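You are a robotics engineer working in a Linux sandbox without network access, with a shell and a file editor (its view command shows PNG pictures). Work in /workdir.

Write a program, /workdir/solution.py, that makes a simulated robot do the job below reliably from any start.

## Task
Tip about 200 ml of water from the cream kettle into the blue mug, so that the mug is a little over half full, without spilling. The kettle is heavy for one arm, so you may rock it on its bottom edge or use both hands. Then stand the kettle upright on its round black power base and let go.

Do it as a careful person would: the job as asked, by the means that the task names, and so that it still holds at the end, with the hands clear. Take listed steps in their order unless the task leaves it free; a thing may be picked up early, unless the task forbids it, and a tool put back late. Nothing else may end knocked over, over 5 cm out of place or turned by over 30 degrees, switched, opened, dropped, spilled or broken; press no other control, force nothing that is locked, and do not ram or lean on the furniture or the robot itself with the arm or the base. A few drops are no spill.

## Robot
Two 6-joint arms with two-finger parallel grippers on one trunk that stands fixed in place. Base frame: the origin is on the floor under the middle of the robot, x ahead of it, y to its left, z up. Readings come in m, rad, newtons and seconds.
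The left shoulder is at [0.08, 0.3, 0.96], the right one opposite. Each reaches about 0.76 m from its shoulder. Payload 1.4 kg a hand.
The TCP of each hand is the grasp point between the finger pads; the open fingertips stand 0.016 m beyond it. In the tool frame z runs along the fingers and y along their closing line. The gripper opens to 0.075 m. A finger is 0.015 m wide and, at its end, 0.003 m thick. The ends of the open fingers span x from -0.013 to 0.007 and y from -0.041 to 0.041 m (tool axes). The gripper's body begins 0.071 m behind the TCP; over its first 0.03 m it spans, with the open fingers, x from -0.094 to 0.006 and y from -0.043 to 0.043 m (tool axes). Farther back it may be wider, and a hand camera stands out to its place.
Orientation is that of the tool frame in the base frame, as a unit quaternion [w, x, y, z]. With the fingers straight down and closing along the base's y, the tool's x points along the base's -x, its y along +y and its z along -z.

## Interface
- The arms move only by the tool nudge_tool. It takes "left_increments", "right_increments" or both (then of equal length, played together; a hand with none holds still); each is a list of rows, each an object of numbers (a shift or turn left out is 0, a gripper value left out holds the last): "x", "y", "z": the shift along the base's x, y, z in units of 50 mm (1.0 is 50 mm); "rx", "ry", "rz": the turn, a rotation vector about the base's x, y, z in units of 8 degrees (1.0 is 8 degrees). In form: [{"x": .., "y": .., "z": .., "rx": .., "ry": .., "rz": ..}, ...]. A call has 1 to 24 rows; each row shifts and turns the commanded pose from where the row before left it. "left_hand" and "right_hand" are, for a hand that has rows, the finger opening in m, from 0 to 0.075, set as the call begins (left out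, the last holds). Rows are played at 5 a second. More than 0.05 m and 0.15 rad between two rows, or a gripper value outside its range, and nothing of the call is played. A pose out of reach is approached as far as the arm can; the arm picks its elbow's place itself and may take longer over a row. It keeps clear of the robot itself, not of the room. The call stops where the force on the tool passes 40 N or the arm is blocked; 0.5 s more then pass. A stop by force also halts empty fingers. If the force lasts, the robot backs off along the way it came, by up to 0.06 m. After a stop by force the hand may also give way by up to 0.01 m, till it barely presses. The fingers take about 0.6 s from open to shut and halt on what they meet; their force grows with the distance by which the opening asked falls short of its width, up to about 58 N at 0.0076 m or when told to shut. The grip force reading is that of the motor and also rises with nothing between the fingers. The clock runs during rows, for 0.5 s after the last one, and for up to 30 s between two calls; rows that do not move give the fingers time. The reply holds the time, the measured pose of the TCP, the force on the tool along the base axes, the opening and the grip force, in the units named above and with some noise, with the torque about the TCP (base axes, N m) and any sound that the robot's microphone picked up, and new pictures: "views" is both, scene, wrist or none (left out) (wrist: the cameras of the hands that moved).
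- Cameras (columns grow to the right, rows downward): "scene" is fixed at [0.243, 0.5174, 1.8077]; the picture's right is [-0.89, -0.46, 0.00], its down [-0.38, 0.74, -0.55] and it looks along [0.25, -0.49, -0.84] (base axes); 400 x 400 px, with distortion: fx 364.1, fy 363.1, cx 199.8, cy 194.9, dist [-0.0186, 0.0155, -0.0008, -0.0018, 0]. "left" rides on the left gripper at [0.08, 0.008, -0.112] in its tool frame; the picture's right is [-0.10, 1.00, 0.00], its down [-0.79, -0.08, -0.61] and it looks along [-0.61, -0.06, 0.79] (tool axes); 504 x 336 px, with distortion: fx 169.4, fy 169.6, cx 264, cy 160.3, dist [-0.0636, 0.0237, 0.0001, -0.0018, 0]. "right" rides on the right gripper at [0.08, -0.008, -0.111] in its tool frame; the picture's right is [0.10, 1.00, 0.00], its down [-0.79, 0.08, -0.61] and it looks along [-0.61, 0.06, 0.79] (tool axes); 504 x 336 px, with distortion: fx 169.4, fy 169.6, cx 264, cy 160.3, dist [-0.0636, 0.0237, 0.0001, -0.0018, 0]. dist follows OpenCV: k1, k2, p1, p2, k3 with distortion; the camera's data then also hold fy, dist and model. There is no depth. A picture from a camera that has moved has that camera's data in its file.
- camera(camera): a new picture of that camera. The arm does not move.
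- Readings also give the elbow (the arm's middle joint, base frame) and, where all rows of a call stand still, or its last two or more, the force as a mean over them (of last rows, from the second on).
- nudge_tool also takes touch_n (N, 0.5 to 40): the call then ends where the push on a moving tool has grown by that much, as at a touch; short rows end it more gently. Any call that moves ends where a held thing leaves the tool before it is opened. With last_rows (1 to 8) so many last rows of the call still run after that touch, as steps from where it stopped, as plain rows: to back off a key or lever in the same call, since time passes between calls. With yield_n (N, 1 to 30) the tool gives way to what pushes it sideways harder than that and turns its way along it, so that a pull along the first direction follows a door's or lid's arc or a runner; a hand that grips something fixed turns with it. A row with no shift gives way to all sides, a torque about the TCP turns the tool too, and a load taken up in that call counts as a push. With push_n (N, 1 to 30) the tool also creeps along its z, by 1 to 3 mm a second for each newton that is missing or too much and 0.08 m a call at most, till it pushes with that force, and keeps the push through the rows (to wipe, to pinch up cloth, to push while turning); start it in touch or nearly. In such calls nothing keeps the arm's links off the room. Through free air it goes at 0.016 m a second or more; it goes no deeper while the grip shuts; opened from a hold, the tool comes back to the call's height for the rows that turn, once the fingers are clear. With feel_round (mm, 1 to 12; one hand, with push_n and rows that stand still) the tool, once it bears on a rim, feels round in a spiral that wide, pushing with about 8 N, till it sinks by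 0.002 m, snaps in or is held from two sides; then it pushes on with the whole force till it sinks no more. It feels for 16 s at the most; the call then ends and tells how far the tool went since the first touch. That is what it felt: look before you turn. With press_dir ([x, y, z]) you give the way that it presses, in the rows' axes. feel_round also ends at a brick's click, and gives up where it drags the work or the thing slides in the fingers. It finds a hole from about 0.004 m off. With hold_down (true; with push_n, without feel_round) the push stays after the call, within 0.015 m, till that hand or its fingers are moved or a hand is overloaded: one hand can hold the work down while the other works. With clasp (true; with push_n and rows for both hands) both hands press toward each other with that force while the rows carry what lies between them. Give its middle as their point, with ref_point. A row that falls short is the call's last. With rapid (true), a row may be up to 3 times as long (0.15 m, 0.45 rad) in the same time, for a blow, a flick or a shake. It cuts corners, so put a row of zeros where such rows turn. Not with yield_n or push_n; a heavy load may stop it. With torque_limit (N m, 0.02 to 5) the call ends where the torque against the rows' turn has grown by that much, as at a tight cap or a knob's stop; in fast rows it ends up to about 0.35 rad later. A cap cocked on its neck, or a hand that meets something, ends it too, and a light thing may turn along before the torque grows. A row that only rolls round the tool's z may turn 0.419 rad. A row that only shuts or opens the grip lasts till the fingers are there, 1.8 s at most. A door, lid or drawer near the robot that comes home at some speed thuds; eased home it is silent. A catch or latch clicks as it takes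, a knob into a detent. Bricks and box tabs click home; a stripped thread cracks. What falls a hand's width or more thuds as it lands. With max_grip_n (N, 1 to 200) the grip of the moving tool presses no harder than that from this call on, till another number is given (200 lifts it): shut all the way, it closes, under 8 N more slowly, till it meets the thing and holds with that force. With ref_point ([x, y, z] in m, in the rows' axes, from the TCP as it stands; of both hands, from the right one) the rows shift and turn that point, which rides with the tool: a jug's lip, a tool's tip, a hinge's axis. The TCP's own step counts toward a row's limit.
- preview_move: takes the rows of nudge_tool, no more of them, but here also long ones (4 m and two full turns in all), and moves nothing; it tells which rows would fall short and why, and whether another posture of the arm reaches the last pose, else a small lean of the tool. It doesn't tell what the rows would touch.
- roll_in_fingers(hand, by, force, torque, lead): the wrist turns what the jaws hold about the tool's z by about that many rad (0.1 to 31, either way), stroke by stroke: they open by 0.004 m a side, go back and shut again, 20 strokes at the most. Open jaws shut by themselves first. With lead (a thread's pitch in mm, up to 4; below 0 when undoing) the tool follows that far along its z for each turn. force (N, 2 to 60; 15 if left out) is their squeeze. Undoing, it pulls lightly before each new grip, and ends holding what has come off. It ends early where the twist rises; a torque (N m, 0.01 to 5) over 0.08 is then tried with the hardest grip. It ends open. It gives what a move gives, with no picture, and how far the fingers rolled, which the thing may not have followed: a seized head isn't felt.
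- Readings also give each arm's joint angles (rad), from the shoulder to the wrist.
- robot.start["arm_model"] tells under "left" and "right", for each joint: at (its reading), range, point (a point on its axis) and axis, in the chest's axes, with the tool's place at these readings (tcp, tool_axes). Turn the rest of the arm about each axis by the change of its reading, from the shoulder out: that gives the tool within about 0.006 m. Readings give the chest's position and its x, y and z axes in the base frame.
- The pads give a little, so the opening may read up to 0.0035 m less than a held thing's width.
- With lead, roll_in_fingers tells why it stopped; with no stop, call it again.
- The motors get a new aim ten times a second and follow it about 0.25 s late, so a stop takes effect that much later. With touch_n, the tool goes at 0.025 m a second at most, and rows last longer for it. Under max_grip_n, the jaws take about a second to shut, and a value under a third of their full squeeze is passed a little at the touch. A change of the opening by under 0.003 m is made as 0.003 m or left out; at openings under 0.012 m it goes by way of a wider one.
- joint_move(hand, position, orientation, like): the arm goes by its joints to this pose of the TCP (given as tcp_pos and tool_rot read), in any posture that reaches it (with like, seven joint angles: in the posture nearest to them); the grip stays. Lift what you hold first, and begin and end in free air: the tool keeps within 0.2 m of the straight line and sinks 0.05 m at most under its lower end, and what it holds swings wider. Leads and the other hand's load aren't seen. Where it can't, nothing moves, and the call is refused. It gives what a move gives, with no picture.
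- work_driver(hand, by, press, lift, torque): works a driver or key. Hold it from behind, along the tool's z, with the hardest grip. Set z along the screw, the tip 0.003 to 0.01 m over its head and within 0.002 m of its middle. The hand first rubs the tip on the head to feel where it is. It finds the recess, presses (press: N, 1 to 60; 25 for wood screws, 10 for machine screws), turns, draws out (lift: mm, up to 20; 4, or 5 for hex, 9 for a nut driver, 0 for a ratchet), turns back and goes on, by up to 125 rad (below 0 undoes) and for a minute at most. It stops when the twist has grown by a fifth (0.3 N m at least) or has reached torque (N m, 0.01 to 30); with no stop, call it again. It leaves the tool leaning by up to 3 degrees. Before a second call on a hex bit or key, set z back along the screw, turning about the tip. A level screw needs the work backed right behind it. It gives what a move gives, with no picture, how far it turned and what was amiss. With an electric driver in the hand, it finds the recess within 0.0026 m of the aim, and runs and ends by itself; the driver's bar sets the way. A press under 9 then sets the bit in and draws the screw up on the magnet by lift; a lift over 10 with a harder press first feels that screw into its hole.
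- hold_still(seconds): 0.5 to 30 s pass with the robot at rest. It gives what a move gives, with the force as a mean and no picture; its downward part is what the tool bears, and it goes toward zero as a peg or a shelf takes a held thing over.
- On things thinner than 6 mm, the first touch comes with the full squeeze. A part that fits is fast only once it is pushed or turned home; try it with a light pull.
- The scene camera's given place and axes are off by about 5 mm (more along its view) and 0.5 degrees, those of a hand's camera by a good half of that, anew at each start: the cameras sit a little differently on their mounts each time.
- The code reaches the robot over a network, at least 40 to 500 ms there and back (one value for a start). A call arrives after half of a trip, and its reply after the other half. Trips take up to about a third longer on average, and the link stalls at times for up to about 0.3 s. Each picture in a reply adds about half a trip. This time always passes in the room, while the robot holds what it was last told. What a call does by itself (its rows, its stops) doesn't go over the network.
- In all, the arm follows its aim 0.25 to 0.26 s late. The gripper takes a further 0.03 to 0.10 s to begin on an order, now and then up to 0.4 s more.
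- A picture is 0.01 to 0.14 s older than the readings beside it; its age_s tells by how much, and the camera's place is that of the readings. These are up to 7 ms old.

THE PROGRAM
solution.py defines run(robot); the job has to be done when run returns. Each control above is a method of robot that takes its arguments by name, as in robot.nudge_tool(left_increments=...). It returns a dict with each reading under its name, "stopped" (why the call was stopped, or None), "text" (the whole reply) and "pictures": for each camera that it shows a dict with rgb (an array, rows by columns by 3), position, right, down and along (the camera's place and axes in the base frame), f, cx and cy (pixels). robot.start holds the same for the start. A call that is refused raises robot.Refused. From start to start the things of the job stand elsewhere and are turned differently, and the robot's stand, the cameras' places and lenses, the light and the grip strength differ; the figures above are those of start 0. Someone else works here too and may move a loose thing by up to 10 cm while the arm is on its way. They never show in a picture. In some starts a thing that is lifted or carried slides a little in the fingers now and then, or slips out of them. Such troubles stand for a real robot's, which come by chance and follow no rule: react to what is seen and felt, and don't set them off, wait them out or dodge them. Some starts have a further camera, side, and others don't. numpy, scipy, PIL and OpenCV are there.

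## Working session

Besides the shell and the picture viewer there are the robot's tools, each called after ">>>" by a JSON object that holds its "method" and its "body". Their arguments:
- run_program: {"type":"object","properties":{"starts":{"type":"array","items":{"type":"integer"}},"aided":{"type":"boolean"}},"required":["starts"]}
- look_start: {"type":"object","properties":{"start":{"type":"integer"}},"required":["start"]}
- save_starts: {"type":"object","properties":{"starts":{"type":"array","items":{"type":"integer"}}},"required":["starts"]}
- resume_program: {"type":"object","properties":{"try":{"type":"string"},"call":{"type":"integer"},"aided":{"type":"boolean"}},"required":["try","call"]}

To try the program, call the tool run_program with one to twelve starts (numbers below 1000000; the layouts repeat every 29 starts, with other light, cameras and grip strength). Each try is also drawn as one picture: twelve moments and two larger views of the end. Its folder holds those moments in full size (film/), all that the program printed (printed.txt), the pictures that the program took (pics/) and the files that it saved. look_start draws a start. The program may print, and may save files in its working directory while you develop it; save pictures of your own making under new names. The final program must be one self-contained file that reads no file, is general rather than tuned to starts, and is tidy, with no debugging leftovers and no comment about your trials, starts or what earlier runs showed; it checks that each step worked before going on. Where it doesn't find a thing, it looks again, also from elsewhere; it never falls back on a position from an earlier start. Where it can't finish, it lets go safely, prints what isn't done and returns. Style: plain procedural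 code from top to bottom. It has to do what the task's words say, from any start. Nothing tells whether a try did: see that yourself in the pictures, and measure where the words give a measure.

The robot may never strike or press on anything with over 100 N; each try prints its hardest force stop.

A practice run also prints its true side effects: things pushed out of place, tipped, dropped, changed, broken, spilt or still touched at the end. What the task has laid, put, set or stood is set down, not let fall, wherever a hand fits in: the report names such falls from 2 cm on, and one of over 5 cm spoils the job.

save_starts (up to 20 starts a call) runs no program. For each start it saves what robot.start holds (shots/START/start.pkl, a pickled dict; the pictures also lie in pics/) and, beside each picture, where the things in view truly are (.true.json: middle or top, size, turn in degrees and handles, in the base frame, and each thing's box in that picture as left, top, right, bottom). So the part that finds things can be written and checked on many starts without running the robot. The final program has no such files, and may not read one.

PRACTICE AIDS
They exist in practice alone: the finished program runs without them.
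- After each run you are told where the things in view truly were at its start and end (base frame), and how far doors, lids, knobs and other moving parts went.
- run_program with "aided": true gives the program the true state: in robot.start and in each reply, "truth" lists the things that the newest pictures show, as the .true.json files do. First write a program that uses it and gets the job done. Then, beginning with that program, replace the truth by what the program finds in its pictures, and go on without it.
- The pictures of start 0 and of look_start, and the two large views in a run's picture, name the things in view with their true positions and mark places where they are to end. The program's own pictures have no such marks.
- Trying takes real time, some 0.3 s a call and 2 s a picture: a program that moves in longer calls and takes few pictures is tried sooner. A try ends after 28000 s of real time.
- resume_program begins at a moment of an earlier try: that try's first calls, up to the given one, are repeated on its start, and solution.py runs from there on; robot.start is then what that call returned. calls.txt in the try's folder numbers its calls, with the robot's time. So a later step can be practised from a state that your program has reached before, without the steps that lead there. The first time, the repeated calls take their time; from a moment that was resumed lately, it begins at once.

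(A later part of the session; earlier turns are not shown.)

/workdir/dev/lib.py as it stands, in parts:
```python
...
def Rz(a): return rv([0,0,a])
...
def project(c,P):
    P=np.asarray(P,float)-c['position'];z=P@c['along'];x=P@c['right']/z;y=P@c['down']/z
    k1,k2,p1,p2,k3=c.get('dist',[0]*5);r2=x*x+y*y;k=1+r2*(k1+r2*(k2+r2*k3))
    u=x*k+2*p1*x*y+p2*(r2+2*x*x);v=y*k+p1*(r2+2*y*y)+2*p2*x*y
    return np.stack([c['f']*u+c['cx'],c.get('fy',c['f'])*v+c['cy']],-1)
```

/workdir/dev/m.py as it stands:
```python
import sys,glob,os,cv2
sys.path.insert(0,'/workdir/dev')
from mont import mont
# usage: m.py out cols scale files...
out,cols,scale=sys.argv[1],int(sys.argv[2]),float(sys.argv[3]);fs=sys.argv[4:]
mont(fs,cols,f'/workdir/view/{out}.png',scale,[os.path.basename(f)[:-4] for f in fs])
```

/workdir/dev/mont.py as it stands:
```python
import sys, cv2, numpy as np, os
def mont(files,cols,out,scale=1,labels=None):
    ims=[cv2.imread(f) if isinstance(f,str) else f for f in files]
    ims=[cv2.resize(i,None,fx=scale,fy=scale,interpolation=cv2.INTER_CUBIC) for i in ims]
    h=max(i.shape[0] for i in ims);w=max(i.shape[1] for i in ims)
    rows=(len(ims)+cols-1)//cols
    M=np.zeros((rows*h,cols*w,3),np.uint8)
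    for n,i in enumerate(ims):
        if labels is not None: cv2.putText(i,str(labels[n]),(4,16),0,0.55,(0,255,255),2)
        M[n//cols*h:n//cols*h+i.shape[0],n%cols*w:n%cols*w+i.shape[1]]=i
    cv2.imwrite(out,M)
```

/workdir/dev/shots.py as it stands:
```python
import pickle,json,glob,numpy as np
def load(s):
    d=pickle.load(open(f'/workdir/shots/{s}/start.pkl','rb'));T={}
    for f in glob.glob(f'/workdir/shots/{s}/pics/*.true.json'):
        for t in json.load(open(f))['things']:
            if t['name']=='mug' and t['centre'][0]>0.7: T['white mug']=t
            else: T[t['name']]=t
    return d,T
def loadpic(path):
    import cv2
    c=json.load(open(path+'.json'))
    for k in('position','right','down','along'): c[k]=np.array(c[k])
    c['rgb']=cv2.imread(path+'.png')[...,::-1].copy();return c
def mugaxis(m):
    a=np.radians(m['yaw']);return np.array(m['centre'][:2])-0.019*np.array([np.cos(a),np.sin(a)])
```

```bash
cd /workdir; cat > dev/rect.py <<'E'
import sys; sys.path.insert(0,'/workdir/dev')
from lib import *
from shots import *
from mont import mont
def rect(d,T,cam='scene',res=0.003):
    c=d['pictures'][cam];o=np.array(T['kettle base']['centre']);B=Rz((T['kettle']['yaw']+90)*D)
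    X,Y=np.meshgrid(np.arange(0.14,-0.5,-res),np.arange(0.2,-0.34,-res),indexing='ij')
    P=np.stack([X,Y,0*X],-1)@B.T+[o[0],o[1],0.86]
    uv=project(c,P).astype(np.float32)
    return cv2.remap(c['rgb'][...,::-1].copy(),uv[...,0],uv[...,1],cv2.INTER_LINEAR)
if __name__=='__main__':
    ims=[rect(*load(s)) for s in range(40)]
    mont(ims,10,'view/a.png',1,list(range(40)))
E
python dev/rect.py
```

```text
(no output)
```

View /workdir/view/a.png

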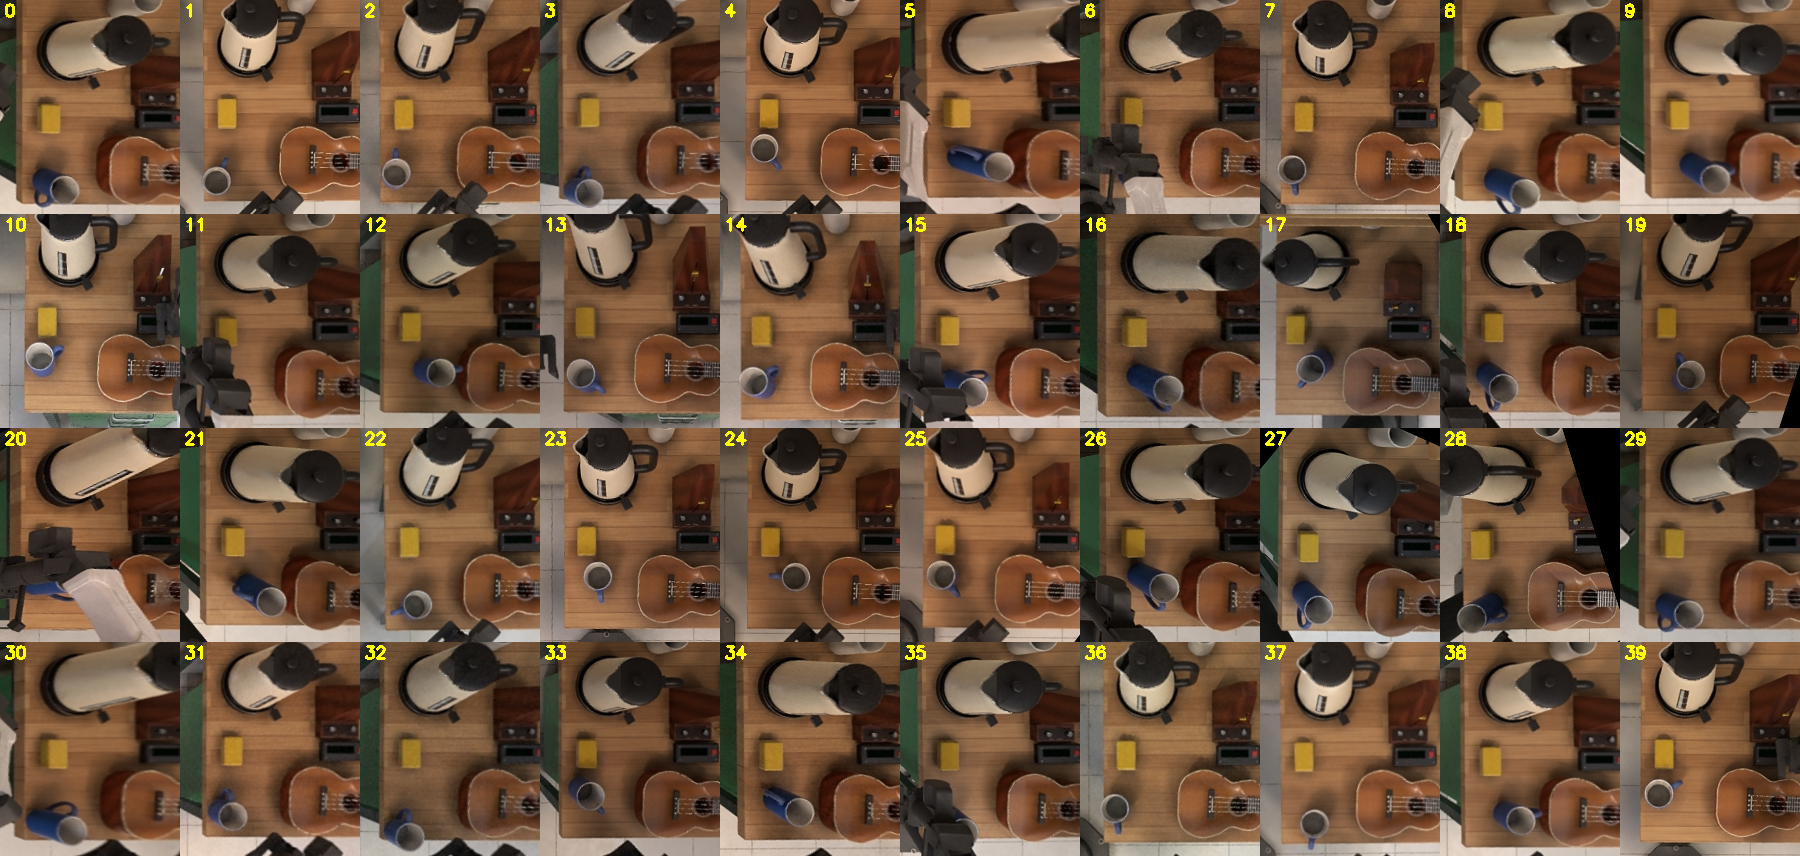

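```bash
mkdir -p /workdir/src; cd /workdir; cat > src/10_arm.py <<'E'
import cv2
import numpy as np
from scipy.spatial.transform import Rotation

DEG = np.pi / 180
UP = np.array([0.0, 0.0, 1.0])

# The arms: joints are base turn, shoulder, elbow, wrist pitch, wrist yaw and roll.
SHOULDER = {"left": np.array([0.06, 0.3, 0.96]), "right": np.array([0.06, -0.3, 0.96])}
UPPER_ARM, FOREARM, WRIST_LINK, ELBOW_BEND = 0.264, 0.25234, 0.074, 0.24008
WRIST_TO_TCP = np.array([0.044, 0.0, 0.1663])
LEVEL_HAND = np.array([[0, 0, 1.0], [0, 1, 0], [-1, 0, 0]])
JOINT_LOW = np.array([-140, -85, 19, -86, -86, -116]) * DEG
JOINT_HIGH = np.array([140, 116, 170, 86, 86, 116]) * DEG
STIFFNESS = np.array([80, 80, 80, 28, 10, 11.0])
FRICTION = np.array([0.2, 0.7, 0.6, 0.45, 0.35, 0.35]) * DEG
DROOP = np.array([0.0, 0.3, -0.2, -0.5, 0.0, 0.0]) * DEG

# The newest reply, and for each arm what it was asked for and what it was told.
state = {}


def unit(angle):
    return np.array([np.cos(angle), np.sin(angle), 0.0])


def bearing(vector):
    return np.arctan2(vector[1], vector[0])


def wrap(angle):
    return (angle + np.pi) % (2 * np.pi) - np.pi


def flat(vector):
    return np.hypot(vector[0], vector[1])


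def turn(vector):
    return Rotation.from_rotvec(vector).as_matrix()


def turn_of(matrix):
    return Rotation.from_matrix(matrix).as_rotvec()


def about(axis, angle):
    c, s = np.cos(angle), np.sin(angle)
    if axis == "x":
        return np.array([[1, 0, 0], [0, c, -s], [0, s, c]])
    if axis == "y":
        return np.array([[c, 0, s], [0, 1, 0], [-s, 0, c]])
    return np.array([[c, -s, 0], [s, c, 0], [0, 0, 1]])


def hand(heading, pitch, roll=0.0):
    """Tool axes for fingers that point along heading and down by pitch; unrolled, the camera is underneath."""
    return about("z", heading) @ about("y", pitch) @ about("x", roll) @ LEVEL_HAND


def joints_for(side, place, axes):
    """Joint angles for a tool pose, and the reach in m that is to spare there."""
    wrist = place - axes @ WRIST_TO_TCP - SHOULDER[side]
    swing = bearing(wrist)
    local = about("z", -swing) @ axes @ LEVEL_HAND.T
    yaw = np.arcsin(np.clip(local[1, 0], -1, 1))
    pitch = np.arctan2(-local[2, 0], local[0, 0])
    rest = (about("y", pitch) @ about("z", yaw)).T @ local
    out = flat(wrist) - 0.02 - WRIST_LINK * np.cos(pitch)
    up = wrist[2] + WRIST_LINK * np.sin(pitch)
    span = np.hypot(out, up)
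    bend = np.arccos(np.clip((span**2 - UPPER_ARM**2 - FOREARM**2) / (2 * UPPER_ARM * FOREARM), -1, 1))
    shoulder = np.arctan2(out, up) - np.arctan2(FOREARM * np.sin(bend), UPPER_ARM + FOREARM * np.cos(bend))
    elbow = bend + ELBOW_BEND
    angles = [swing, shoulder, elbow, pitch + np.pi / 2 - shoulder - elbow, yaw, np.arctan2(rest[2, 1], rest[1, 1])]
    return np.array(angles), UPPER_ARM + FOREARM - span


def arm_points(side, joints):
    """Shoulder, elbow, forearm's end, wrist and TCP for these joint angles, and the tool axes."""
    swing, shoulder, elbow, wrist_pitch, yaw, roll = joints
    fore, pitch = shoulder + elbow - ELBOW_BEND, shoulder + elbow + wrist_pitch - np.pi / 2
    links = [[0.02, 0, 0], [UPPER_ARM * np.sin(shoulder), 0, UPPER_ARM * np.cos(shoulder)],
             [FOREARM * np.sin(fore), 0, FOREARM * np.cos(fore)],
             [WRIST_LINK * np.cos(pitch), 0, -WRIST_LINK * np.sin(pitch)]]
    points = np.cumsum(links, axis=0) @ about("z", swing).T + SHOULDER[side]
    axes = about("z", swing) @ about("y", pitch) @ about("z", yaw) @ about("x", roll) @ LEVEL_HAND
    return np.vstack([points, points[-1] + axes @ WRIST_TO_TCP]), axes


def pose_for(side, joints):
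    points, axes = arm_points(side, joints)
    return points[-1], axes


def spare_reach(side, place, axes):
    """Reach to spare at a pose; below zero it is too far, or beyond a joint's range."""
    joints, spare = joints_for(side, place, axes)
    beyond = np.delete(np.maximum(JOINT_LOW - joints, joints - JOINT_HIGH), 2).max()
    return min(spare, -0.3 * beyond)


def give(side, joints, force):
    """How far each joint has to be told beyond its angle for the TCP to exert this force."""
    place = pose_for(side, joints)[0]
    levers = np.array([pose_for(side, joints + 1e-5 * step)[0] - place for step in np.eye(6)]) / 1e-5
    return levers @ force / STIFFNESS


def measured(side):
    w, x, y, z = state["reply"][side + "_tool_rot"]
    return np.array(state["reply"][side + "_tcp_pos"]), Rotation.from_quat([x, y, z, w]).as_matrix()


def grip_width(side):
    return state["reply"][side + "_grip_width"]


def restart_from_here(side):
    pose = measured(side)
    state[side] = {"wanted": pose, "told": pose, "joints": joints_for(side, *pose)[0],
                   "way": np.zeros(6), "trim": np.zeros(6)}


def line(side, place, axes=None, step=0.03, swing=0.11):
    """Poses on a straight line from where the hand was last sent."""
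    start, start_axes = state[side]["wanted"]
    whole = np.zeros(3) if axes is None else turn_of(axes @ start_axes.T)
    count = max(1, int(np.ceil(max(np.linalg.norm(place - start) / step, np.linalg.norm(whole) / swing))))
    return [(start + (place - start) * k / count, turn(whole * k / count) @ start_axes) for k in range(1, count + 1)]


def follow(robot, side, poses, opening=None, forces=None, **options):
    """Takes a hand through poses, allowing for the joints' droop and friction. False if it was stopped."""
    arm, rows, told = state[side], [], [state[side]["told"]]
    for index, (place, axes) in enumerate(poses):
        joints = joints_for(side, place, axes)[0]
        arm["way"] = np.clip(arm["way"] + (joints - arm["joints"]) / (0.4 * DEG), -1, 1)
        arm["joints"], arm["wanted"] = joints, (place, axes)
        aim = joints + DROOP + FRICTION * arm["way"] + arm["trim"]
        if forces is not None:
            aim = aim + give(side, joints, forces[index])
        goal, goal_axes = pose_for(side, np.clip(aim, JOINT_LOW, JOINT_HIGH))
        start, start_axes = told[-1]
        shift, spin = goal - start, turn_of(goal_axes @ start_axes.T)
        count = int(max(np.linalg.norm(shift) / 0.048, np.linalg.norm(spin) / 0.145)) + 1
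        row = dict(zip(("x", "y", "z", "rx", "ry", "rz"), (np.r_[shift / 0.05, spin / (8 * DEG)] / count).tolist()))
        rows += [row] * count
        told.append((goal, goal_axes))
    arm["told"] = told[-1]
    if opening is not None:
        options[side + "_hand"] = opening
    for first in range(0, len(rows), 24):
        state["reply"] = robot.nudge_tool(**{side + "_increments": rows[first:first + 24]}, **options)
        if state["reply"]["stopped"]:
            print(f"The {side} arm was stopped: {state['reply']['stopped']}")
            restart_from_here(side)
            return False
    return True


def move(robot, side, place, axes=None, step=0.03, **options):
    return follow(robot, side, line(side, place, axes, step), **options)


def set_fingers(robot, side, opening, force=200, rows=5):
    return follow(robot, side, [state[side]["wanted"]] * rows, opening, max_grip_n=force)


def settle(robot, side, within=0.0025, tries=4):
    """In free air, trims the command till the hand reads where it was sent."""
    arm = state[side]
    for _ in range(tries):
        if np.linalg.norm(measured(side)[0] - arm["wanted"][0]) < within:
            break
        miss = arm["joints"] - joints_for(side, *measured(side))[0]
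        arm["way"] = np.clip(arm["way"] + miss / (0.4 * DEG), -1, 1)
        arm["trim"] = np.clip(arm["trim"] + 0.5 * miss, -1.5 * DEG, 1.5 * DEG)
        follow(robot, side, [arm["wanted"]] * 2)
E
cat > src/dbg.py <<'E'


import pickle
np.set_printoptions(precision=3, suppress=True, linewidth=170)
LOG = []
def fmt(v, n=1): return '[' + ' '.join(f'{x:.{n}f}' for x in v) + ']'
def truth():
    T = {}
    for t in state["reply"].get("truth", []):
        if t['name'] == 'mug' and t['centre'][0] > 0.72: continue
        T[t['name']] = t
    return T
def true_kettle():
    k = truth()['kettle']; a = k['yaw'] * DEG
    return np.r_[k['centre'][:2], 0.876] - 0.0315 * unit(a), a
def true_mug():
    k = truth()['mug']; a = k['yaw'] * DEG
    return np.r_[k['centre'][:2], 0.86] - 0.019 * unit(a), a
def say(side, tag=''):
    r = state["reply"]; p, R = measured(side); w = state[side]['wanted']; T = truth()
    LOG.append((tag, side, w, state[side]['told'], {k: v for k, v in r.items() if k != 'pictures'})); pickle.dump(LOG, open('log.pkl', 'wb'))
    s = f"{tag:6s} {r['clock']:.0f} {side[0]} p={fmt(p,3)} ypr={fmt(Rotation.from_matrix(R@LEVEL_HAND.T).as_euler('ZYX')/DEG,0)} e={fmt((p-w[0])*1000,0)} r={fmt(turn_of(R@w[1].T)/DEG,0)} w={grip_width(side)*1000:.1f}"
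    k = T.get('kettle')
    if k: s += f" K{fmt(true_kettle()[0][:2],3)} y{k['yaw']:.0f} t{k['tilt']}"
    k = T.get('kettle base')
    if k: s += f" B{fmt(k['centre'][:2],3)} y{k['yaw']:.0f}"
    k = T.get('mug')
    if k: s += f" M{fmt(true_mug()[0][:2],3)} y{k['yaw']:.0f} z{k['foot_top_z'][0]} t{k['tilt']}"
    for n in ('kettle', 'mug'):
        x = {a: v for a, v in T.get(n, {}).items() if a not in ('name', 'centre', 'size', 'yaw', 'tilt', 'foot_top_z', 'handles', 'box')}
        if x: s += f' {x}'
    for n in ('kettle lid', 'kettle switch'):
        if n in T and abs(T[n]['now']) > 0.5: s += f" {n[7:]}{T[n]['now']}"
    print(s)
def snap(robot, cam):
    state["reply"] = robot.camera(camera=cam); return state["reply"]["pictures"][cam]
def begin(robot):
    state["reply"] = robot.start
    for side in SHOULDER: restart_from_here(side)
E
cat > dev/e8.py <<'E'


def handle_pose(side, centre, angle, z=0.995, pitch=None):
    place = centre + 0.123 * unit(angle); place[2] = z
    natural = bearing(place - SHOULDER[side])
    heading = angle + np.pi + np.clip(wrap(natural - angle - np.pi), -95 * DEG, 95 * DEG)
    for p in np.arange(30, -11, -2.0) * DEG if pitch is None else [pitch]:
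        if spare_reach(side, place, hand(heading, p)) > 0.012: break
    return place, hand(heading, p)

def take(robot, side, pose, force):
    place, axes = pose
    back = place - 0.06 * axes[:, 2]
    move(robot, side, back + 0.05 * UP, axes, opening=0.055)
    move(robot, side, back); move(robot, side, place, step=0.012); settle(robot, side); say(side, 'at')
    set_fingers(robot, side, 0.0, force, 7); say(side, 'grip')

def leave(robot, side):
    set_fingers(robot, side, 0.05, rows=4)
    place, axes = state[side]['wanted']
    move(robot, side, place - 0.06 * axes[:, 2], step=0.015)
    move(robot, side, place - 0.12 * axes[:, 2] + 0.07 * UP)

def lead(robot, side, centre, a0, a1):
    n = int(abs(a1 - a0) / (4 * DEG)) + 1
    A = np.linspace(a0, a1, n + 1)[1:]
    for i in range(0, n, 8):
        follow(robot, side, [handle_pose(side, centre, a) for a in A[i:i + 8]], forces=[2.0 * np.sign(a1 - a0) * unit(a + np.pi / 2) for a in A[i:i + 8]]); say(side, 'lead')

def run(robot):
    begin(robot); snap(robot, 'scene')
    c0, a0 = true_kettle(); b = a0 + np.pi / 2; B = about('z', b)
    for side in SHOULDER:
        p = measured(side)[0]
        move(robot, side, np.r_[p[:2], max(p[2], 0.98)])
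        move(robot, side, np.r_[0.36, SHOULDER[side][1], 1.12], hand(0, 50 * DEG)); say(side, 'up')
    take(robot, 'right', handle_pose('right', c0, a0), 15)
    lead(robot, 'right', c0, a0, b - 185 * DEG); leave(robot, 'right')
    move(robot, 'right', np.r_[0.36, -0.3, 1.12], hand(0, 50 * DEG))
    c, a = true_kettle(); a = b + wrap(a - b - np.pi) + np.pi
    take(robot, 'left', handle_pose('left', c, a), 15)
    goal = c0 + B @ [-0.052, 0.038, 0]; way = b + wrap(bearing(goal - c0) - b)
    lead(robot, 'left', c, a, way)
    set_fingers(robot, 'left', 0.0, 200, 3)
    c1 = goal + 0.0075 * unit(way)
    follow(robot, 'left', [handle_pose('left', c + (c1 - c) * k / 10, way) for k in range(1, 11)], forces=[4 * unit(way)] * 10); say('left', 'drag')
    set_fingers(robot, 'left', 0.0, 15, 3)
    lead(robot, 'left', goal, way, b + 52 * DEG); leave(robot, 'left')
    snap(robot, 'scene'); say('left', 'end')
E
cat > dev/mk.sh <<'E'
#!/bin/sh
cd /workdir; cat src/10_arm.py $(ls src/20_*.py 2>/dev/null) src/dbg.py dev/$1.py > solution.py; python -c "import ast;ast.parse(open('solution.py').read())"
E
sh dev/mk.sh e8
```

```text
(no output)
```

>>> {"method": "run_program", "body": {"starts": [23], "aided": true}}

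```text
start 23: the program crashed; ended at 0 s after 1 calls; force stops 0; side effects: none; picture: runs/015_start23/film.png
truly, at the start (base frame, m): kettle middle [0.76, -0.063, 0.974], turned -90.0 degrees; mug middle [0.434, -0.008, 0.907], turned -174.0 degrees; kettle base middle [0.76, -0.032, 0.871], turned -90.0 degrees; ukulele a string middle [0.394, -0.377, 0.929], slid to -0.0 (shut 0.0, open 0.003); ukulele e string middle [0.405, -0.377, 0.929], slid to -0.0 (shut 0.0, open 0.003); ukulele a peg middle [0.362, -0.577, 0.898], turned to 0.0 degrees (shut -180.0, open 180.0); ukulele c string middle [0.417, -0.378, 0.929], slid to -0.0 (shut 0.0, open 0.003); ukulele g string middle [0.428, -0.378, 0.929], slid to -0.0 (shut 0.0, open 0.003); ukulele e peg middle [0.36, -0.613, 0.898], turned to 0.0 degrees (shut -180.0, open 180.0); ukulele g peg middle [0.446, -0.58, 0.898], turned to -0.0 degrees (shut -180.0, open 180.0); ukulele middle [0.41, -0.391, 0.894], turned 178.0 degrees; foam windscreen middle [0.54, -0.58, 0.889]; hand microphone middle [0.39, -0.779, 0.884], turned 95.0 degrees; bench tuner power key middle [0.564, -0.346, 0.882], slid to -0.0 (shut 0.0, open 0.002); bench tuner middle [0.56, -0.3, 0.87], turned -90.0 degrees; cleaning sponge middle [0.56, 0.03, 0.875]
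truly, at the end (base frame, m): kettle middle [0.76, -0.063, 0.974], turned -90.0 degrees; mug middle [0.434, -0.008, 0.907], turned -174.0 degrees; kettle base middle [0.76, -0.032, 0.871], turned -90.0 degrees; ukulele a string middle [0.394, -0.377, 0.929], slid to -0.0 (shut 0.0, open 0.003); ukulele e string middle [0.405, -0.377, 0.929], slid to -0.0 (shut 0.0, open 0.003); ukulele a peg middle [0.362, -0.577, 0.898], turned to 0.0 degrees (shut -180.0, open 180.0); ukulele c string middle [0.417, -0.378, 0.929], slid to -0.0 (shut 0.0, open 0.003); ukulele g string middle [0.428, -0.378, 0.929], slid to -0.0 (shut 0.0, open 0.003); ukulele e peg middle [0.36, -0.613, 0.898], turned to 0.0 degrees (shut -180.0, open 180.0); ukulele g peg middle [0.446, -0.58, 0.898], turned to -0.0 degrees (shut -180.0, open 180.0); ukulele middle [0.41, -0.391, 0.894], turned 178.0 degrees; foam windscreen middle [0.54, -0.58, 0.889]; hand microphone middle [0.39, -0.779, 0.884], turned 95.0 degrees; bench tuner power key middle [0.564, -0.346, 0.882], slid to -0.0 (shut 0.0, open 0.002); bench tuner middle [0.56, -0.3, 0.87], turned -90.0 degrees; cleaning sponge middle [0.56, 0.03, 0.875]
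truly, parts that move: ukulele a string slides from 0 (shut) to 3 (open) mm: -0 at the start, -0 to -0 on the way, -0 at the end; ukulele e string slides from 0 (shut) to 3 (open) mm: -0 at the start, -0 to -0 on the way, -0 at the end; ukulele a peg turns from -180 (shut) to 180 (open) degrees: 0 at the start, 0 to 0 on the way, 0 at the end; ukulele c string slides from 0 (shut) to 3 (open) mm: -0 at the start, -0 to -0 on the way, -0 at the end; ukulele g string slides from 0 (shut) to 3 (open) mm: -0 at the start, -0 to -0 on the way, -0 at the end; ukulele e peg turns from -180 (shut) to 180 (open) degrees: 0 at the start, 0 to 0 on the way, 0 at the end; ukulele g peg turns from -180 (shut) to 180 (open) degrees: -0 at the start, -0 to -0 on the way, -0 at the end; bench tuner power key slides from 0 (shut) to 2 (open) mm: -0 at the start, -0 to -0 on the way, -0 at the end
Traceback (most recent call last):
  File "solution.py", line 252, in run
    p = measured(side)[0]
        ~~~~~~~~^^^^^^
  File "solution.py", line 111, in measured
    w, x, y, z = state["reply"][side + "_tool_rot"]
                 ~~~~~~~~~~~~~~^^^^^^^^^^^^^^^^^^^^
KeyError: 'left_tool_rot'
```

```bash
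cd /workdir; python - <<'E'
s=open('src/dbg.py').read()
s=s.replace('''    state["reply"] = robot.camera(camera=cam); return state["reply"]["pictures"][cam]''','''    r = robot.camera(camera=cam)
    if 'truth' in r: state["reply"] = {**state["reply"], 'truth': r['truth']}
    return r["pictures"][cam]''')
open('src/dbg.py','w').write(s)
E
sh dev/mk.sh e8
```

```text
(no output)
```

>>> {"method": "run_program", "body": {"starts": [23], "aided": true}}

```text
start 23: the program ran to its end; ended at 60 s after 33 calls; force stops 0; side effects: kettle base was pushed out of place; picture: runs/016_start23/film.png
truly, at the start (base frame, m): kettle middle [0.76, -0.063, 0.974], turned -90.0 degrees; mug middle [0.434, -0.008, 0.907], turned -174.0 degrees; kettle base middle [0.76, -0.032, 0.871], turned -90.0 degrees; ukulele a string middle [0.394, -0.377, 0.929], slid to -0.0 (shut 0.0, open 0.003); ukulele e string middle [0.405, -0.377, 0.929], slid to -0.0 (shut 0.0, open 0.003); ukulele a peg middle [0.362, -0.577, 0.898], turned to 0.0 degrees (shut -180.0, open 180.0); ukulele c string middle [0.417, -0.378, 0.929], slid to -0.0 (shut 0.0, open 0.003); ukulele g string middle [0.428, -0.378, 0.929], slid to -0.0 (shut 0.0, open 0.003); ukulele e peg middle [0.36, -0.613, 0.898], turned to 0.0 degrees (shut -180.0, open 180.0); ukulele g peg middle [0.446, -0.58, 0.898], turned to -0.0 degrees (shut -180.0, open 180.0); ukulele middle [0.41, -0.391, 0.894], turned 178.0 degrees; foam windscreen middle [0.54, -0.58, 0.889]; hand microphone middle [0.39, -0.779, 0.884], turned 95.0 degrees; bench tuner power key middle [0.564, -0.346, 0.882], slid to -0.0 (shut 0.0, open 0.002); bench tuner middle [0.56, -0.3, 0.87], turned -90.0 degrees; cleaning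 sponge middle [0.56, 0.03, 0.875]
truly, at the end (base frame, m): kettle middle [0.837, 0.047, 0.974], turned 122.0 degrees; mug middle [0.434, -0.008, 0.907], turned -174.0 degrees; kettle base middle [0.852, 0.02, 0.871], turned -155.0 degrees; ukulele a string middle [0.394, -0.377, 0.929], slid to -0.0 (shut 0.0, open 0.003); ukulele e string middle [0.405, -0.377, 0.929], slid to -0.0 (shut 0.0, open 0.003); ukulele c string middle [0.417, -0.378, 0.929], slid to -0.0 (shut 0.0, open 0.003); ukulele g string middle [0.428, -0.378, 0.929], slid to -0.0 (shut 0.0, open 0.003); kettle lid middle [0.852, 0.023, 1.075], turned to -0.0 degrees (shut 0.0, open 82.0); ukulele middle [0.41, -0.391, 0.894], turned 178.0 degrees; cleaning sponge middle [0.56, 0.03, 0.875]; kettle switch middle [0.906, 0.119, 0.898], turned to 0.0 degrees (shut 0.0, open 14.0); metronome rod middle [0.641, -0.28, 0.99], turned to -0.0 degrees (shut -30.0, open 30.0); bench tuner power key middle [0.564, -0.346, 0.882], slid to -0.0 (shut 0.0, open 0.002); bench tuner middle [0.56, -0.3, 0.87], turned -90.0 degrees; tap head middle [0.928, 0.4, 1.009], turned to 0.0 degrees (shut 0.0, open 85.0); metronome tempo knob middle [0.622, -0.31, 0.896], turned to 135.0 degrees (shut 0.0, open 270.0)
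truly, parts that move: ukulele a string slides from 0 (shut) to 3 (open) mm: -0 at the start, -0 to -0 on the way, -0 at the end; ukulele e string slides from 0 (shut) to 3 (open) mm: -0 at the start, -0 to -0 on the way, -0 at the end; ukulele a peg turns from -180 (shut) to 180 (open) degrees: 0 at the start, 0 to 0 on the way, 0 at the end; ukulele c string slides from 0 (shut) to 3 (open) mm: -0 at the start, -0 to -0 on the way, -0 at the end; ukulele g string slides from 0 (shut) to 3 (open) mm: -0 at the start, -0 to -0 on the way, -0 at the end; ukulele e peg turns from -180 (shut) to 180 (open) degrees: 0 at the start, 0 to 0 on the way, 0 at the end; ukulele g peg turns from -180 (shut) to 180 (open) degrees: -0 at the start, -0 to -0 on the way, -0 at the end; bench tuner power key slides from 0 (shut) to 2 (open) mm: -0 at the start, -0 to -0 on the way, -0 at the end
up     3 l p=[0.362 0.300 1.121] ypr=[0 50 0] e=[2 -0 1] r=[0 -0 0] w=75.0 K[0.760 -0.032] y-90 t0 B[0.760 -0.032] y-90 M[0.453 -0.006] y-174 z0.86 t0
up     6 r p=[0.362 -0.300 1.120] ypr=[-0 49 0] e=[2 -0 -0] r=[0 -1 -0] w=75.0 K[0.760 -0.032] y-90 t0 B[0.760 -0.032] y-90 M[0.453 -0.006] y-174 z0.86 t0
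at     12 r p=[0.761 -0.153 0.996] ypr=[12 17 -0] e=[1 2 1] r=[0 -1 0] w=55.0 K[0.760 -0.032] y-90 t0 B[0.760 -0.032] y-90 M[0.453 -0.006] y-174 z0.86 t0
grip   16 r p=[0.761 -0.152 0.995] ypr=[12 18 -1] e=[1 2 -0] r=[-1 -1 1] w=23.5 K[0.760 -0.033] y-90 t0 B[0.760 -0.032] y-90 M[0.453 -0.006] y-174 z0.86 t0
lead   18 r p=[0.703 -0.140 0.994] ypr=[14 28 -2] e=[7 -4 -1] r=[-1 -2 -0] w=23.1 K[0.755 -0.032] y-114 t0 B[0.760 -0.032] y-90 M[0.453 -0.006] y-174 z0.86 t0
lead   20 r p=[0.658 -0.103 0.993] ypr=[16 30 -1] e=[8 -16 -2] r=[-1 -1 -3] w=23.1 K[0.757 -0.026] y-138 t0 B[0.759 -0.031] y-91 M[0.453 -0.006] y-174 z0.86 t0
lead   22 r p=[0.636 -0.026 0.993] ypr=[24 31 0] e=[-1 -5 -2] r=[-0 1 -2] w=23.1 K[0.756 0.011] y-160 t0 B[0.756 0.006] y-112 M[0.453 -0.006] y-174 z0.86 t0
at     36 l p=[0.641 -0.033 0.995] ypr=[-30 30 0] e=[1 -1 0] r=[-0 -0 -0] w=55.0 K[0.756 0.011] y-160 t0 B[0.756 0.006] y-112 M[0.453 -0.006] y-174 z0.86 t0
grip   40 l p=[0.637 -0.037 0.992] ypr=[-31 30 -3] e=[-3 -6 -3] r=[-2 2 0] w=23.1 K[0.757 0.010] y-160 t0 B[0.756 0.006] y-112 M[0.453 -0.006] y-174 z0.86 t0
lead   42 l p=[0.630 0.020 0.991] ypr=[-28 30 -2] e=[-5 -12 -4] r=[-2 1 -2] w=23.1 K[0.758 0.011] y177 t0 B[0.756 0.006] y-112 M[0.453 -0.006] y-174 z0.86 t0
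lead   44 l p=[0.647 0.075 0.989] ypr=[-23 31 -1] e=[-9 -9 -6] r=[-1 2 -3] w=23.1 K[0.767 0.025] y158 t0 B[0.764 0.022] y-124 M[0.453 -0.006] y-174 z0.86 t0
drag   48 l p=[0.609 0.083 0.990] ypr=[-22 29 -1] e=[6 -0 -5] r=[-1 -0 0] w=22.9 K[0.734 0.043] y160 t1 B[0.740 0.041] y-118 M[0.453 -0.006] y-174 z0.86 t0
lead   51 l p=[0.653 0.115 0.989] ypr=[-19 32 -0] e=[-9 -5 -6] r=[0 2 -2] w=23.1 K[0.764 0.050] y150 t0 B[0.760 0.048] y-124 M[0.453 -0.006] y-174 z0.86 t0
lead   53 l p=[0.723 0.129 0.991] ypr=[-15 26 0] e=[-7 2 -4] r=[1 2 -1] w=23.1 K[0.816 0.046] y137 t0 B[0.811 0.044] y-136 M[0.453 -0.006] y-174 z0.86 t0
lead   55 l p=[0.791 0.124 0.992] ypr=[-30 -1 1] e=[7 20 -3] r=[1 -0 4] w=23.1 K[0.857 0.019] y118 t0 B[0.852 0.020] y-155 M[0.453 -0.006] y-174 z0.86 t0
end    60 l p=[0.683 0.169 1.056] ypr=[-33 -2 -0] e=[0 -0 -5] r=[-0 0 0] w=50.0 K[0.854 0.020] y122 t0 B[0.852 0.020] y-155 M[0.453 -0.006] y-174 z0.86 t0
```

```bash
cd /workdir; python - <<'E'
s=open('src/10_arm.py').read()
a=s.index('def give(');b=s.index('def measured(')
s=s[:a]+'''def give(side, joints, load):
    """How far each joint has to be told beyond its angle for the TCP to exert a load (force, then torque)."""
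    place, axes = pose_for(side, joints)
    nearby = [pose_for(side, joints + 1e-5 * step) for step in np.eye(6)]
    levers = np.array([np.r_[p - place, turn_of(a @ axes.T)] for p, a in nearby]) / 1e-5
    return levers @ load / STIFFNESS


'''+s[b:]
s=s.replace('forces=None','loads=None').replace('if forces is not None','if loads is not None').replace('forces[index]','loads[index]')
open('src/10_arm.py','w').write(s)
E
cat > dev/e9.py <<'E'


def run(robot):
    begin(robot); snap(robot, 'scene')
    c0, a0 = true_kettle()
    for side in SHOULDER:
        p = measured(side)[0]
        move(robot, side, np.r_[p[:2], max(p[2], 0.98)])
        move(robot, side, np.r_[0.36, SHOULDER[side][1], 1.12], hand(0, 50 * DEG))
    side = 'left'
    knob = c0 - 0.013 * unit(a0); knob[2] = 1.098
    nat = bearing(knob - SHOULDER[side])
    for y in (-40, -30, -20, 0): print(y, [round(spare_reach(side, knob, hand(nat + y * DEG, p * DEG)), 3) for p in (-10, -5, 0, 5, 10)])
    R = hand(nat - 25 * DEG, 0)
    move(robot, side, knob - 0.07 * R[:, 2] + 0.03 * UP, R)
    move(robot, side, knob - 0.05 * R[:, 2]); settle(robot, side); say(side); snap(robot, 'left'); snap(robot, 'side')
    move(robot, side, knob + 0.004 * UP, step=0.01); settle(robot, side); say(side); snap(robot, 'left'); snap(robot, 'side')
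    set_fingers(robot, side, 0.0); say(side, 'grip'); snap(robot, 'left')
    p, R = state[side]['wanted']
    for k in range(10):
        Q = [about('z', (5 * k + j) * DEG) for j in (2.5, 5)]
        follow(robot, side, [(c0 + q @ (p - c0), q @ R) for q in Q], loads=[np.r_[0, 0, 0, 0, 0, 0.4]] * 2); say(side, f't{5*k+5}'); print(state['reply']['left_moment'], state['reply']['left_gripper_force'])
    snap(robot, 'left')
E
sh dev/mk.sh e9
```

```text
(no output)
```

>>> {"method": "run_program", "body": {"starts": [4], "aided": true}}

```text
start 4: the program ran to its end; ended at 38 s after 29 calls; force stops 0; side effects: kettle lid is still touched; picture: runs/017_start4/film.png
truly, at the start (base frame, m): kettle middle [0.794, 0.068, 0.974], turned -45.0 degrees; mug middle [0.499, -0.091, 0.907], turned -96.0 degrees; kettle base middle [0.772, 0.091, 0.871], turned -45.0 degrees; ukulele middle [0.779, -0.41, 0.894], turned -137.0 degrees; cleaning sponge middle [0.587, -0.007, 0.875]; plug middle [0.511, 0.61, 0.886], turned -45.0 degrees; tap head middle [0.585, 0.514, 1.009], turned to 0.0 degrees (shut 0.0, open 85.0); ukulele a string middle [0.757, -0.412, 0.929], slid to -0.0 (shut 0.0, open 0.003); ukulele e string middle [0.765, -0.404, 0.929], slid to -0.0 (shut 0.0, open 0.003); ukulele g string middle [0.782, -0.389, 0.929], slid to -0.0 (shut 0.0, open 0.003); picks drawer middle [0.748, -0.242, 0.66], slid to 0.0 (shut 0.0, open 0.35); bench tuner middle [0.82, -0.24, 0.87], turned -45.0 degrees; kettle switch middle [0.743, -0.017, 0.898], turned to 0.0 degrees (shut 0.0, open 14.0)
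truly, at the end (base frame, m): kettle middle [0.798, 0.094, 0.974], turned 3.0 degrees; mug middle [0.499, -0.091, 0.907], turned -96.0 degrees; kettle base middle [0.772, 0.09, 0.872], turned -45.0 degrees; kettle lid middle [0.77, 0.093, 1.075], turned to -0.0 degrees (shut 0.0, open 82.0); kettle switch middle [0.828, -0.001, 0.898], turned to 0.0 degrees (shut 0.0, open 14.0); cleaning sponge middle [0.587, -0.007, 0.875]; string packet middle [0.916, 0.166, 1.304], turned -45.0 degrees; string packet middle [0.916, 0.166, 1.312], turned -46.0 degrees; string packet middle [0.916, 0.166, 1.32], turned -47.0 degrees; metronome rod middle [0.863, -0.169, 0.99], turned to -0.0 degrees (shut -30.0, open 30.0); mug middle [0.997, 0.078, 0.907], turned 15.0 degrees; metronome middle [0.889, -0.143, 0.965], turned -45.0 degrees; metronome run knob middle [0.829, -0.161, 0.896], turned to 0.0 degrees (shut 0.0, open 90.0); string packet middle [1.008, 0.074, 1.304], turned -43.0 degrees; string packet middle [1.008, 0.074, 1.312], turned -46.0 degrees; string packet middle [1.008, 0.074, 1.32], turned -46.0 degrees
truly, parts that move: tap head turns from 0 (shut) to 85 (open) degrees: 0 at the start, 0 to 0 on the way, 0 at the end; ukulele a string slides from 0 (shut) to 3 (open) mm: -0 at the start, -0 to -0 on the way, -0 at the end; ukulele e string slides from 0 (shut) to 3 (open) mm: -0 at the start, -0 to -0 on the way, -0 at the end; ukulele g string slides from 0 (shut) to 3 (open) mm: -0 at the start, -0 to -0 on the way, -0 at the end; picks drawer slides from 0 (shut) to 350 (open) mm: 0 at the start, 0 to 0 on the way, 0 at the end; kettle switch turns from 0 (shut) to 14 (open) degrees: 0 at the start, 0 to 0 on the way, 0 at the end; kettle lid turns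 from 0 (shut) to 82 (open) degrees: -0 at the start, -0 to 1.6 on the way, -0 at the end; metronome rod turns from -30 (shut) to 30 (open) degrees: -0 at the start, -0 to -0 on the way, -0 at the end
(-0.026), np.float64(-0.04)]
-20 [np.float64(0.017), np.float64(0.01), np.float64(0.0), np.float64(-0.012), np.float64(-0.026)]
0 [np.float64(0.03), np.float64(0.022), np.float64(0.012), np.float64(-0.0), np.float64(-0.014)]
       13 l p=[0.726 0.131 1.098] ypr=[-41 -0 0] e=[1 -1 -0] r=[-0 -0 -0] w=75.0 K[0.772 0.090] y-45 t0 B[0.772 0.091] y-45 M[0.501 -0.072] y-96 z0.86 t0
       21 l p=[0.758 0.100 1.080] ypr=[-41 1 -1] e=[-4 0 -22] r=[0 1 -0] w=75.0 K[0.773 0.090] y-45 t0 B[0.772 0.090] y-45 M[0.501 -0.072] y-96 z0.86 t0
grip   24 l p=[0.759 0.106 1.077] ypr=[-40 2 -2] e=[-3 6 -25] r=[-0 3 1] w=22.7 K[0.772 0.091] y-45 t0 B[0.772 0.090] y-45 M[0.501 -0.072] y-96 z0.86 t0
t5     26 l p=[0.764 0.101 1.073] ypr=[-36 3 -2] e=[2 2 -29] r=[-0 4 0] w=22.7 K[0.775 0.085] y-41 t1 B[0.772 0.090] y-45 M[0.501 -0.072] y-96 z0.86 t0
[0.03, 0.21, -0.21] 50.6
t10    27 l p=[0.764 0.102 1.092] ypr=[-30 1 -1] e=[3 4 -10] r=[-0 1 1] w=22.7 K[0.768 0.088] y-35 t0 B[0.772 0.090] y-45 M[0.501 -0.072] y-96 z0.86 t0 lid0.9
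[0.0, -0.06, -0.22] 51.1
t15    29 l p=[0.762 0.100 1.082] ypr=[-25 3 -1] e=[2 3 -20] r=[0 3 1] w=22.7 K[0.770 0.086] y-30 t0 B[0.772 0.090] y-45 M[0.501 -0.072] y-96 z0.86 t0 lid1.4
[0.07, 0.06, -0.29] 50.7
t20    30 l p=[0.763 0.098 1.082] ypr=[-21 2 -1] e=[3 3 -20] r=[-0 3 0] w=22.7 K[0.772 0.085] y-26 t0 B[0.772 0.090] y-45 M[0.501 -0.072] y-96 z0.86 t0 lid1.1
[-0.04, 0.1, -0.27] 50.6
t25    31 l p=[0.763 0.096 1.081] ypr=[-16 2 -1] e=[3 1 -21] r=[-0 3 0] w=22.7 K[0.773 0.085] y-21 t0 B[0.772 0.090] y-45 M[0.501 -0.072] y-96 z0.86 t0 lid1.1
[-0.01, 0.01, -0.27] 51.7
t30    32 l p=[0.762 0.094 1.081] ypr=[-10 3 -0] e=[3 1 -21] r=[0 3 0] w=22.7 K[0.772 0.086] y-16 t0 B[0.772 0.090] y-45 M[0.501 -0.072] y-96 z0.86 t0 lid1.1
[0.03, -0.02, -0.31] 51.2
t35    34 l p=[0.759 0.092 1.082] ypr=[-5 3 -0] e=[1 -0 -20] r=[0 3 0] w=22.7 K[0.770 0.088] y-11 t0 B[0.772 0.090] y-45 M[0.501 -0.072] y-96 z0.86 t0 lid1.5
[0.01, 0.12, -0.34] 51.3
t40    35 l p=[0.760 0.093 1.077] ypr=[-0 3 0] e=[1 2 -25] r=[0 3 1] w=22.7 K[0.769 0.090] y-6 t0 B[0.772 0.090] y-45 M[0.501 -0.072] y-96 z0.86 t0 lid1.6
[-0.08, 0.1, -0.29] 50.8
t45    36 l p=[0.760 0.088 1.055] ypr=[5 5 2] e=[1 -2 -47] r=[1 5 0] w=22.7 K[0.770 0.089] y-1 t0 B[0.772 0.090] y-45 M[0.501 -0.072] y-96 z0.86 t0 lid0.6
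[-0.06, -0.18, -0.36] 50.9
t50    38 l p=[0.758 0.090 1.079] ypr=[9 0 0] e=[-1 1 -23] r=[0 0 -1] w=22.7 K[0.767 0.092] y3 t0 B[0.772 0.090] y-45 M[0.501 -0.072] y-96 z0.86 t0
[0.19, -0.05, -0.2] 50.7
```

```bash
cd /workdir; ls runs/017_start4/pics/*.png; python dev/m.py k 3 1.2 $(ls runs/017_start4/pics/*_left.png runs/017_start4/pics/*_side.png | grep -v 000_)
```

```text
runs/017_start4/pics/000_left.png
runs/017_start4/pics/000_right.png
runs/017_start4/pics/000_scene.png
runs/017_start4/pics/000_side.png
runs/017_start4/pics/001_scene.png
runs/017_start4/pics/010_left.png
runs/017_start4/pics/011_side.png
runs/017_start4/pics/018_left.png
runs/017_start4/pics/019_side.png
runs/017_start4/pics/022_left.png
runs/017_start4/pics/035_left.png
```

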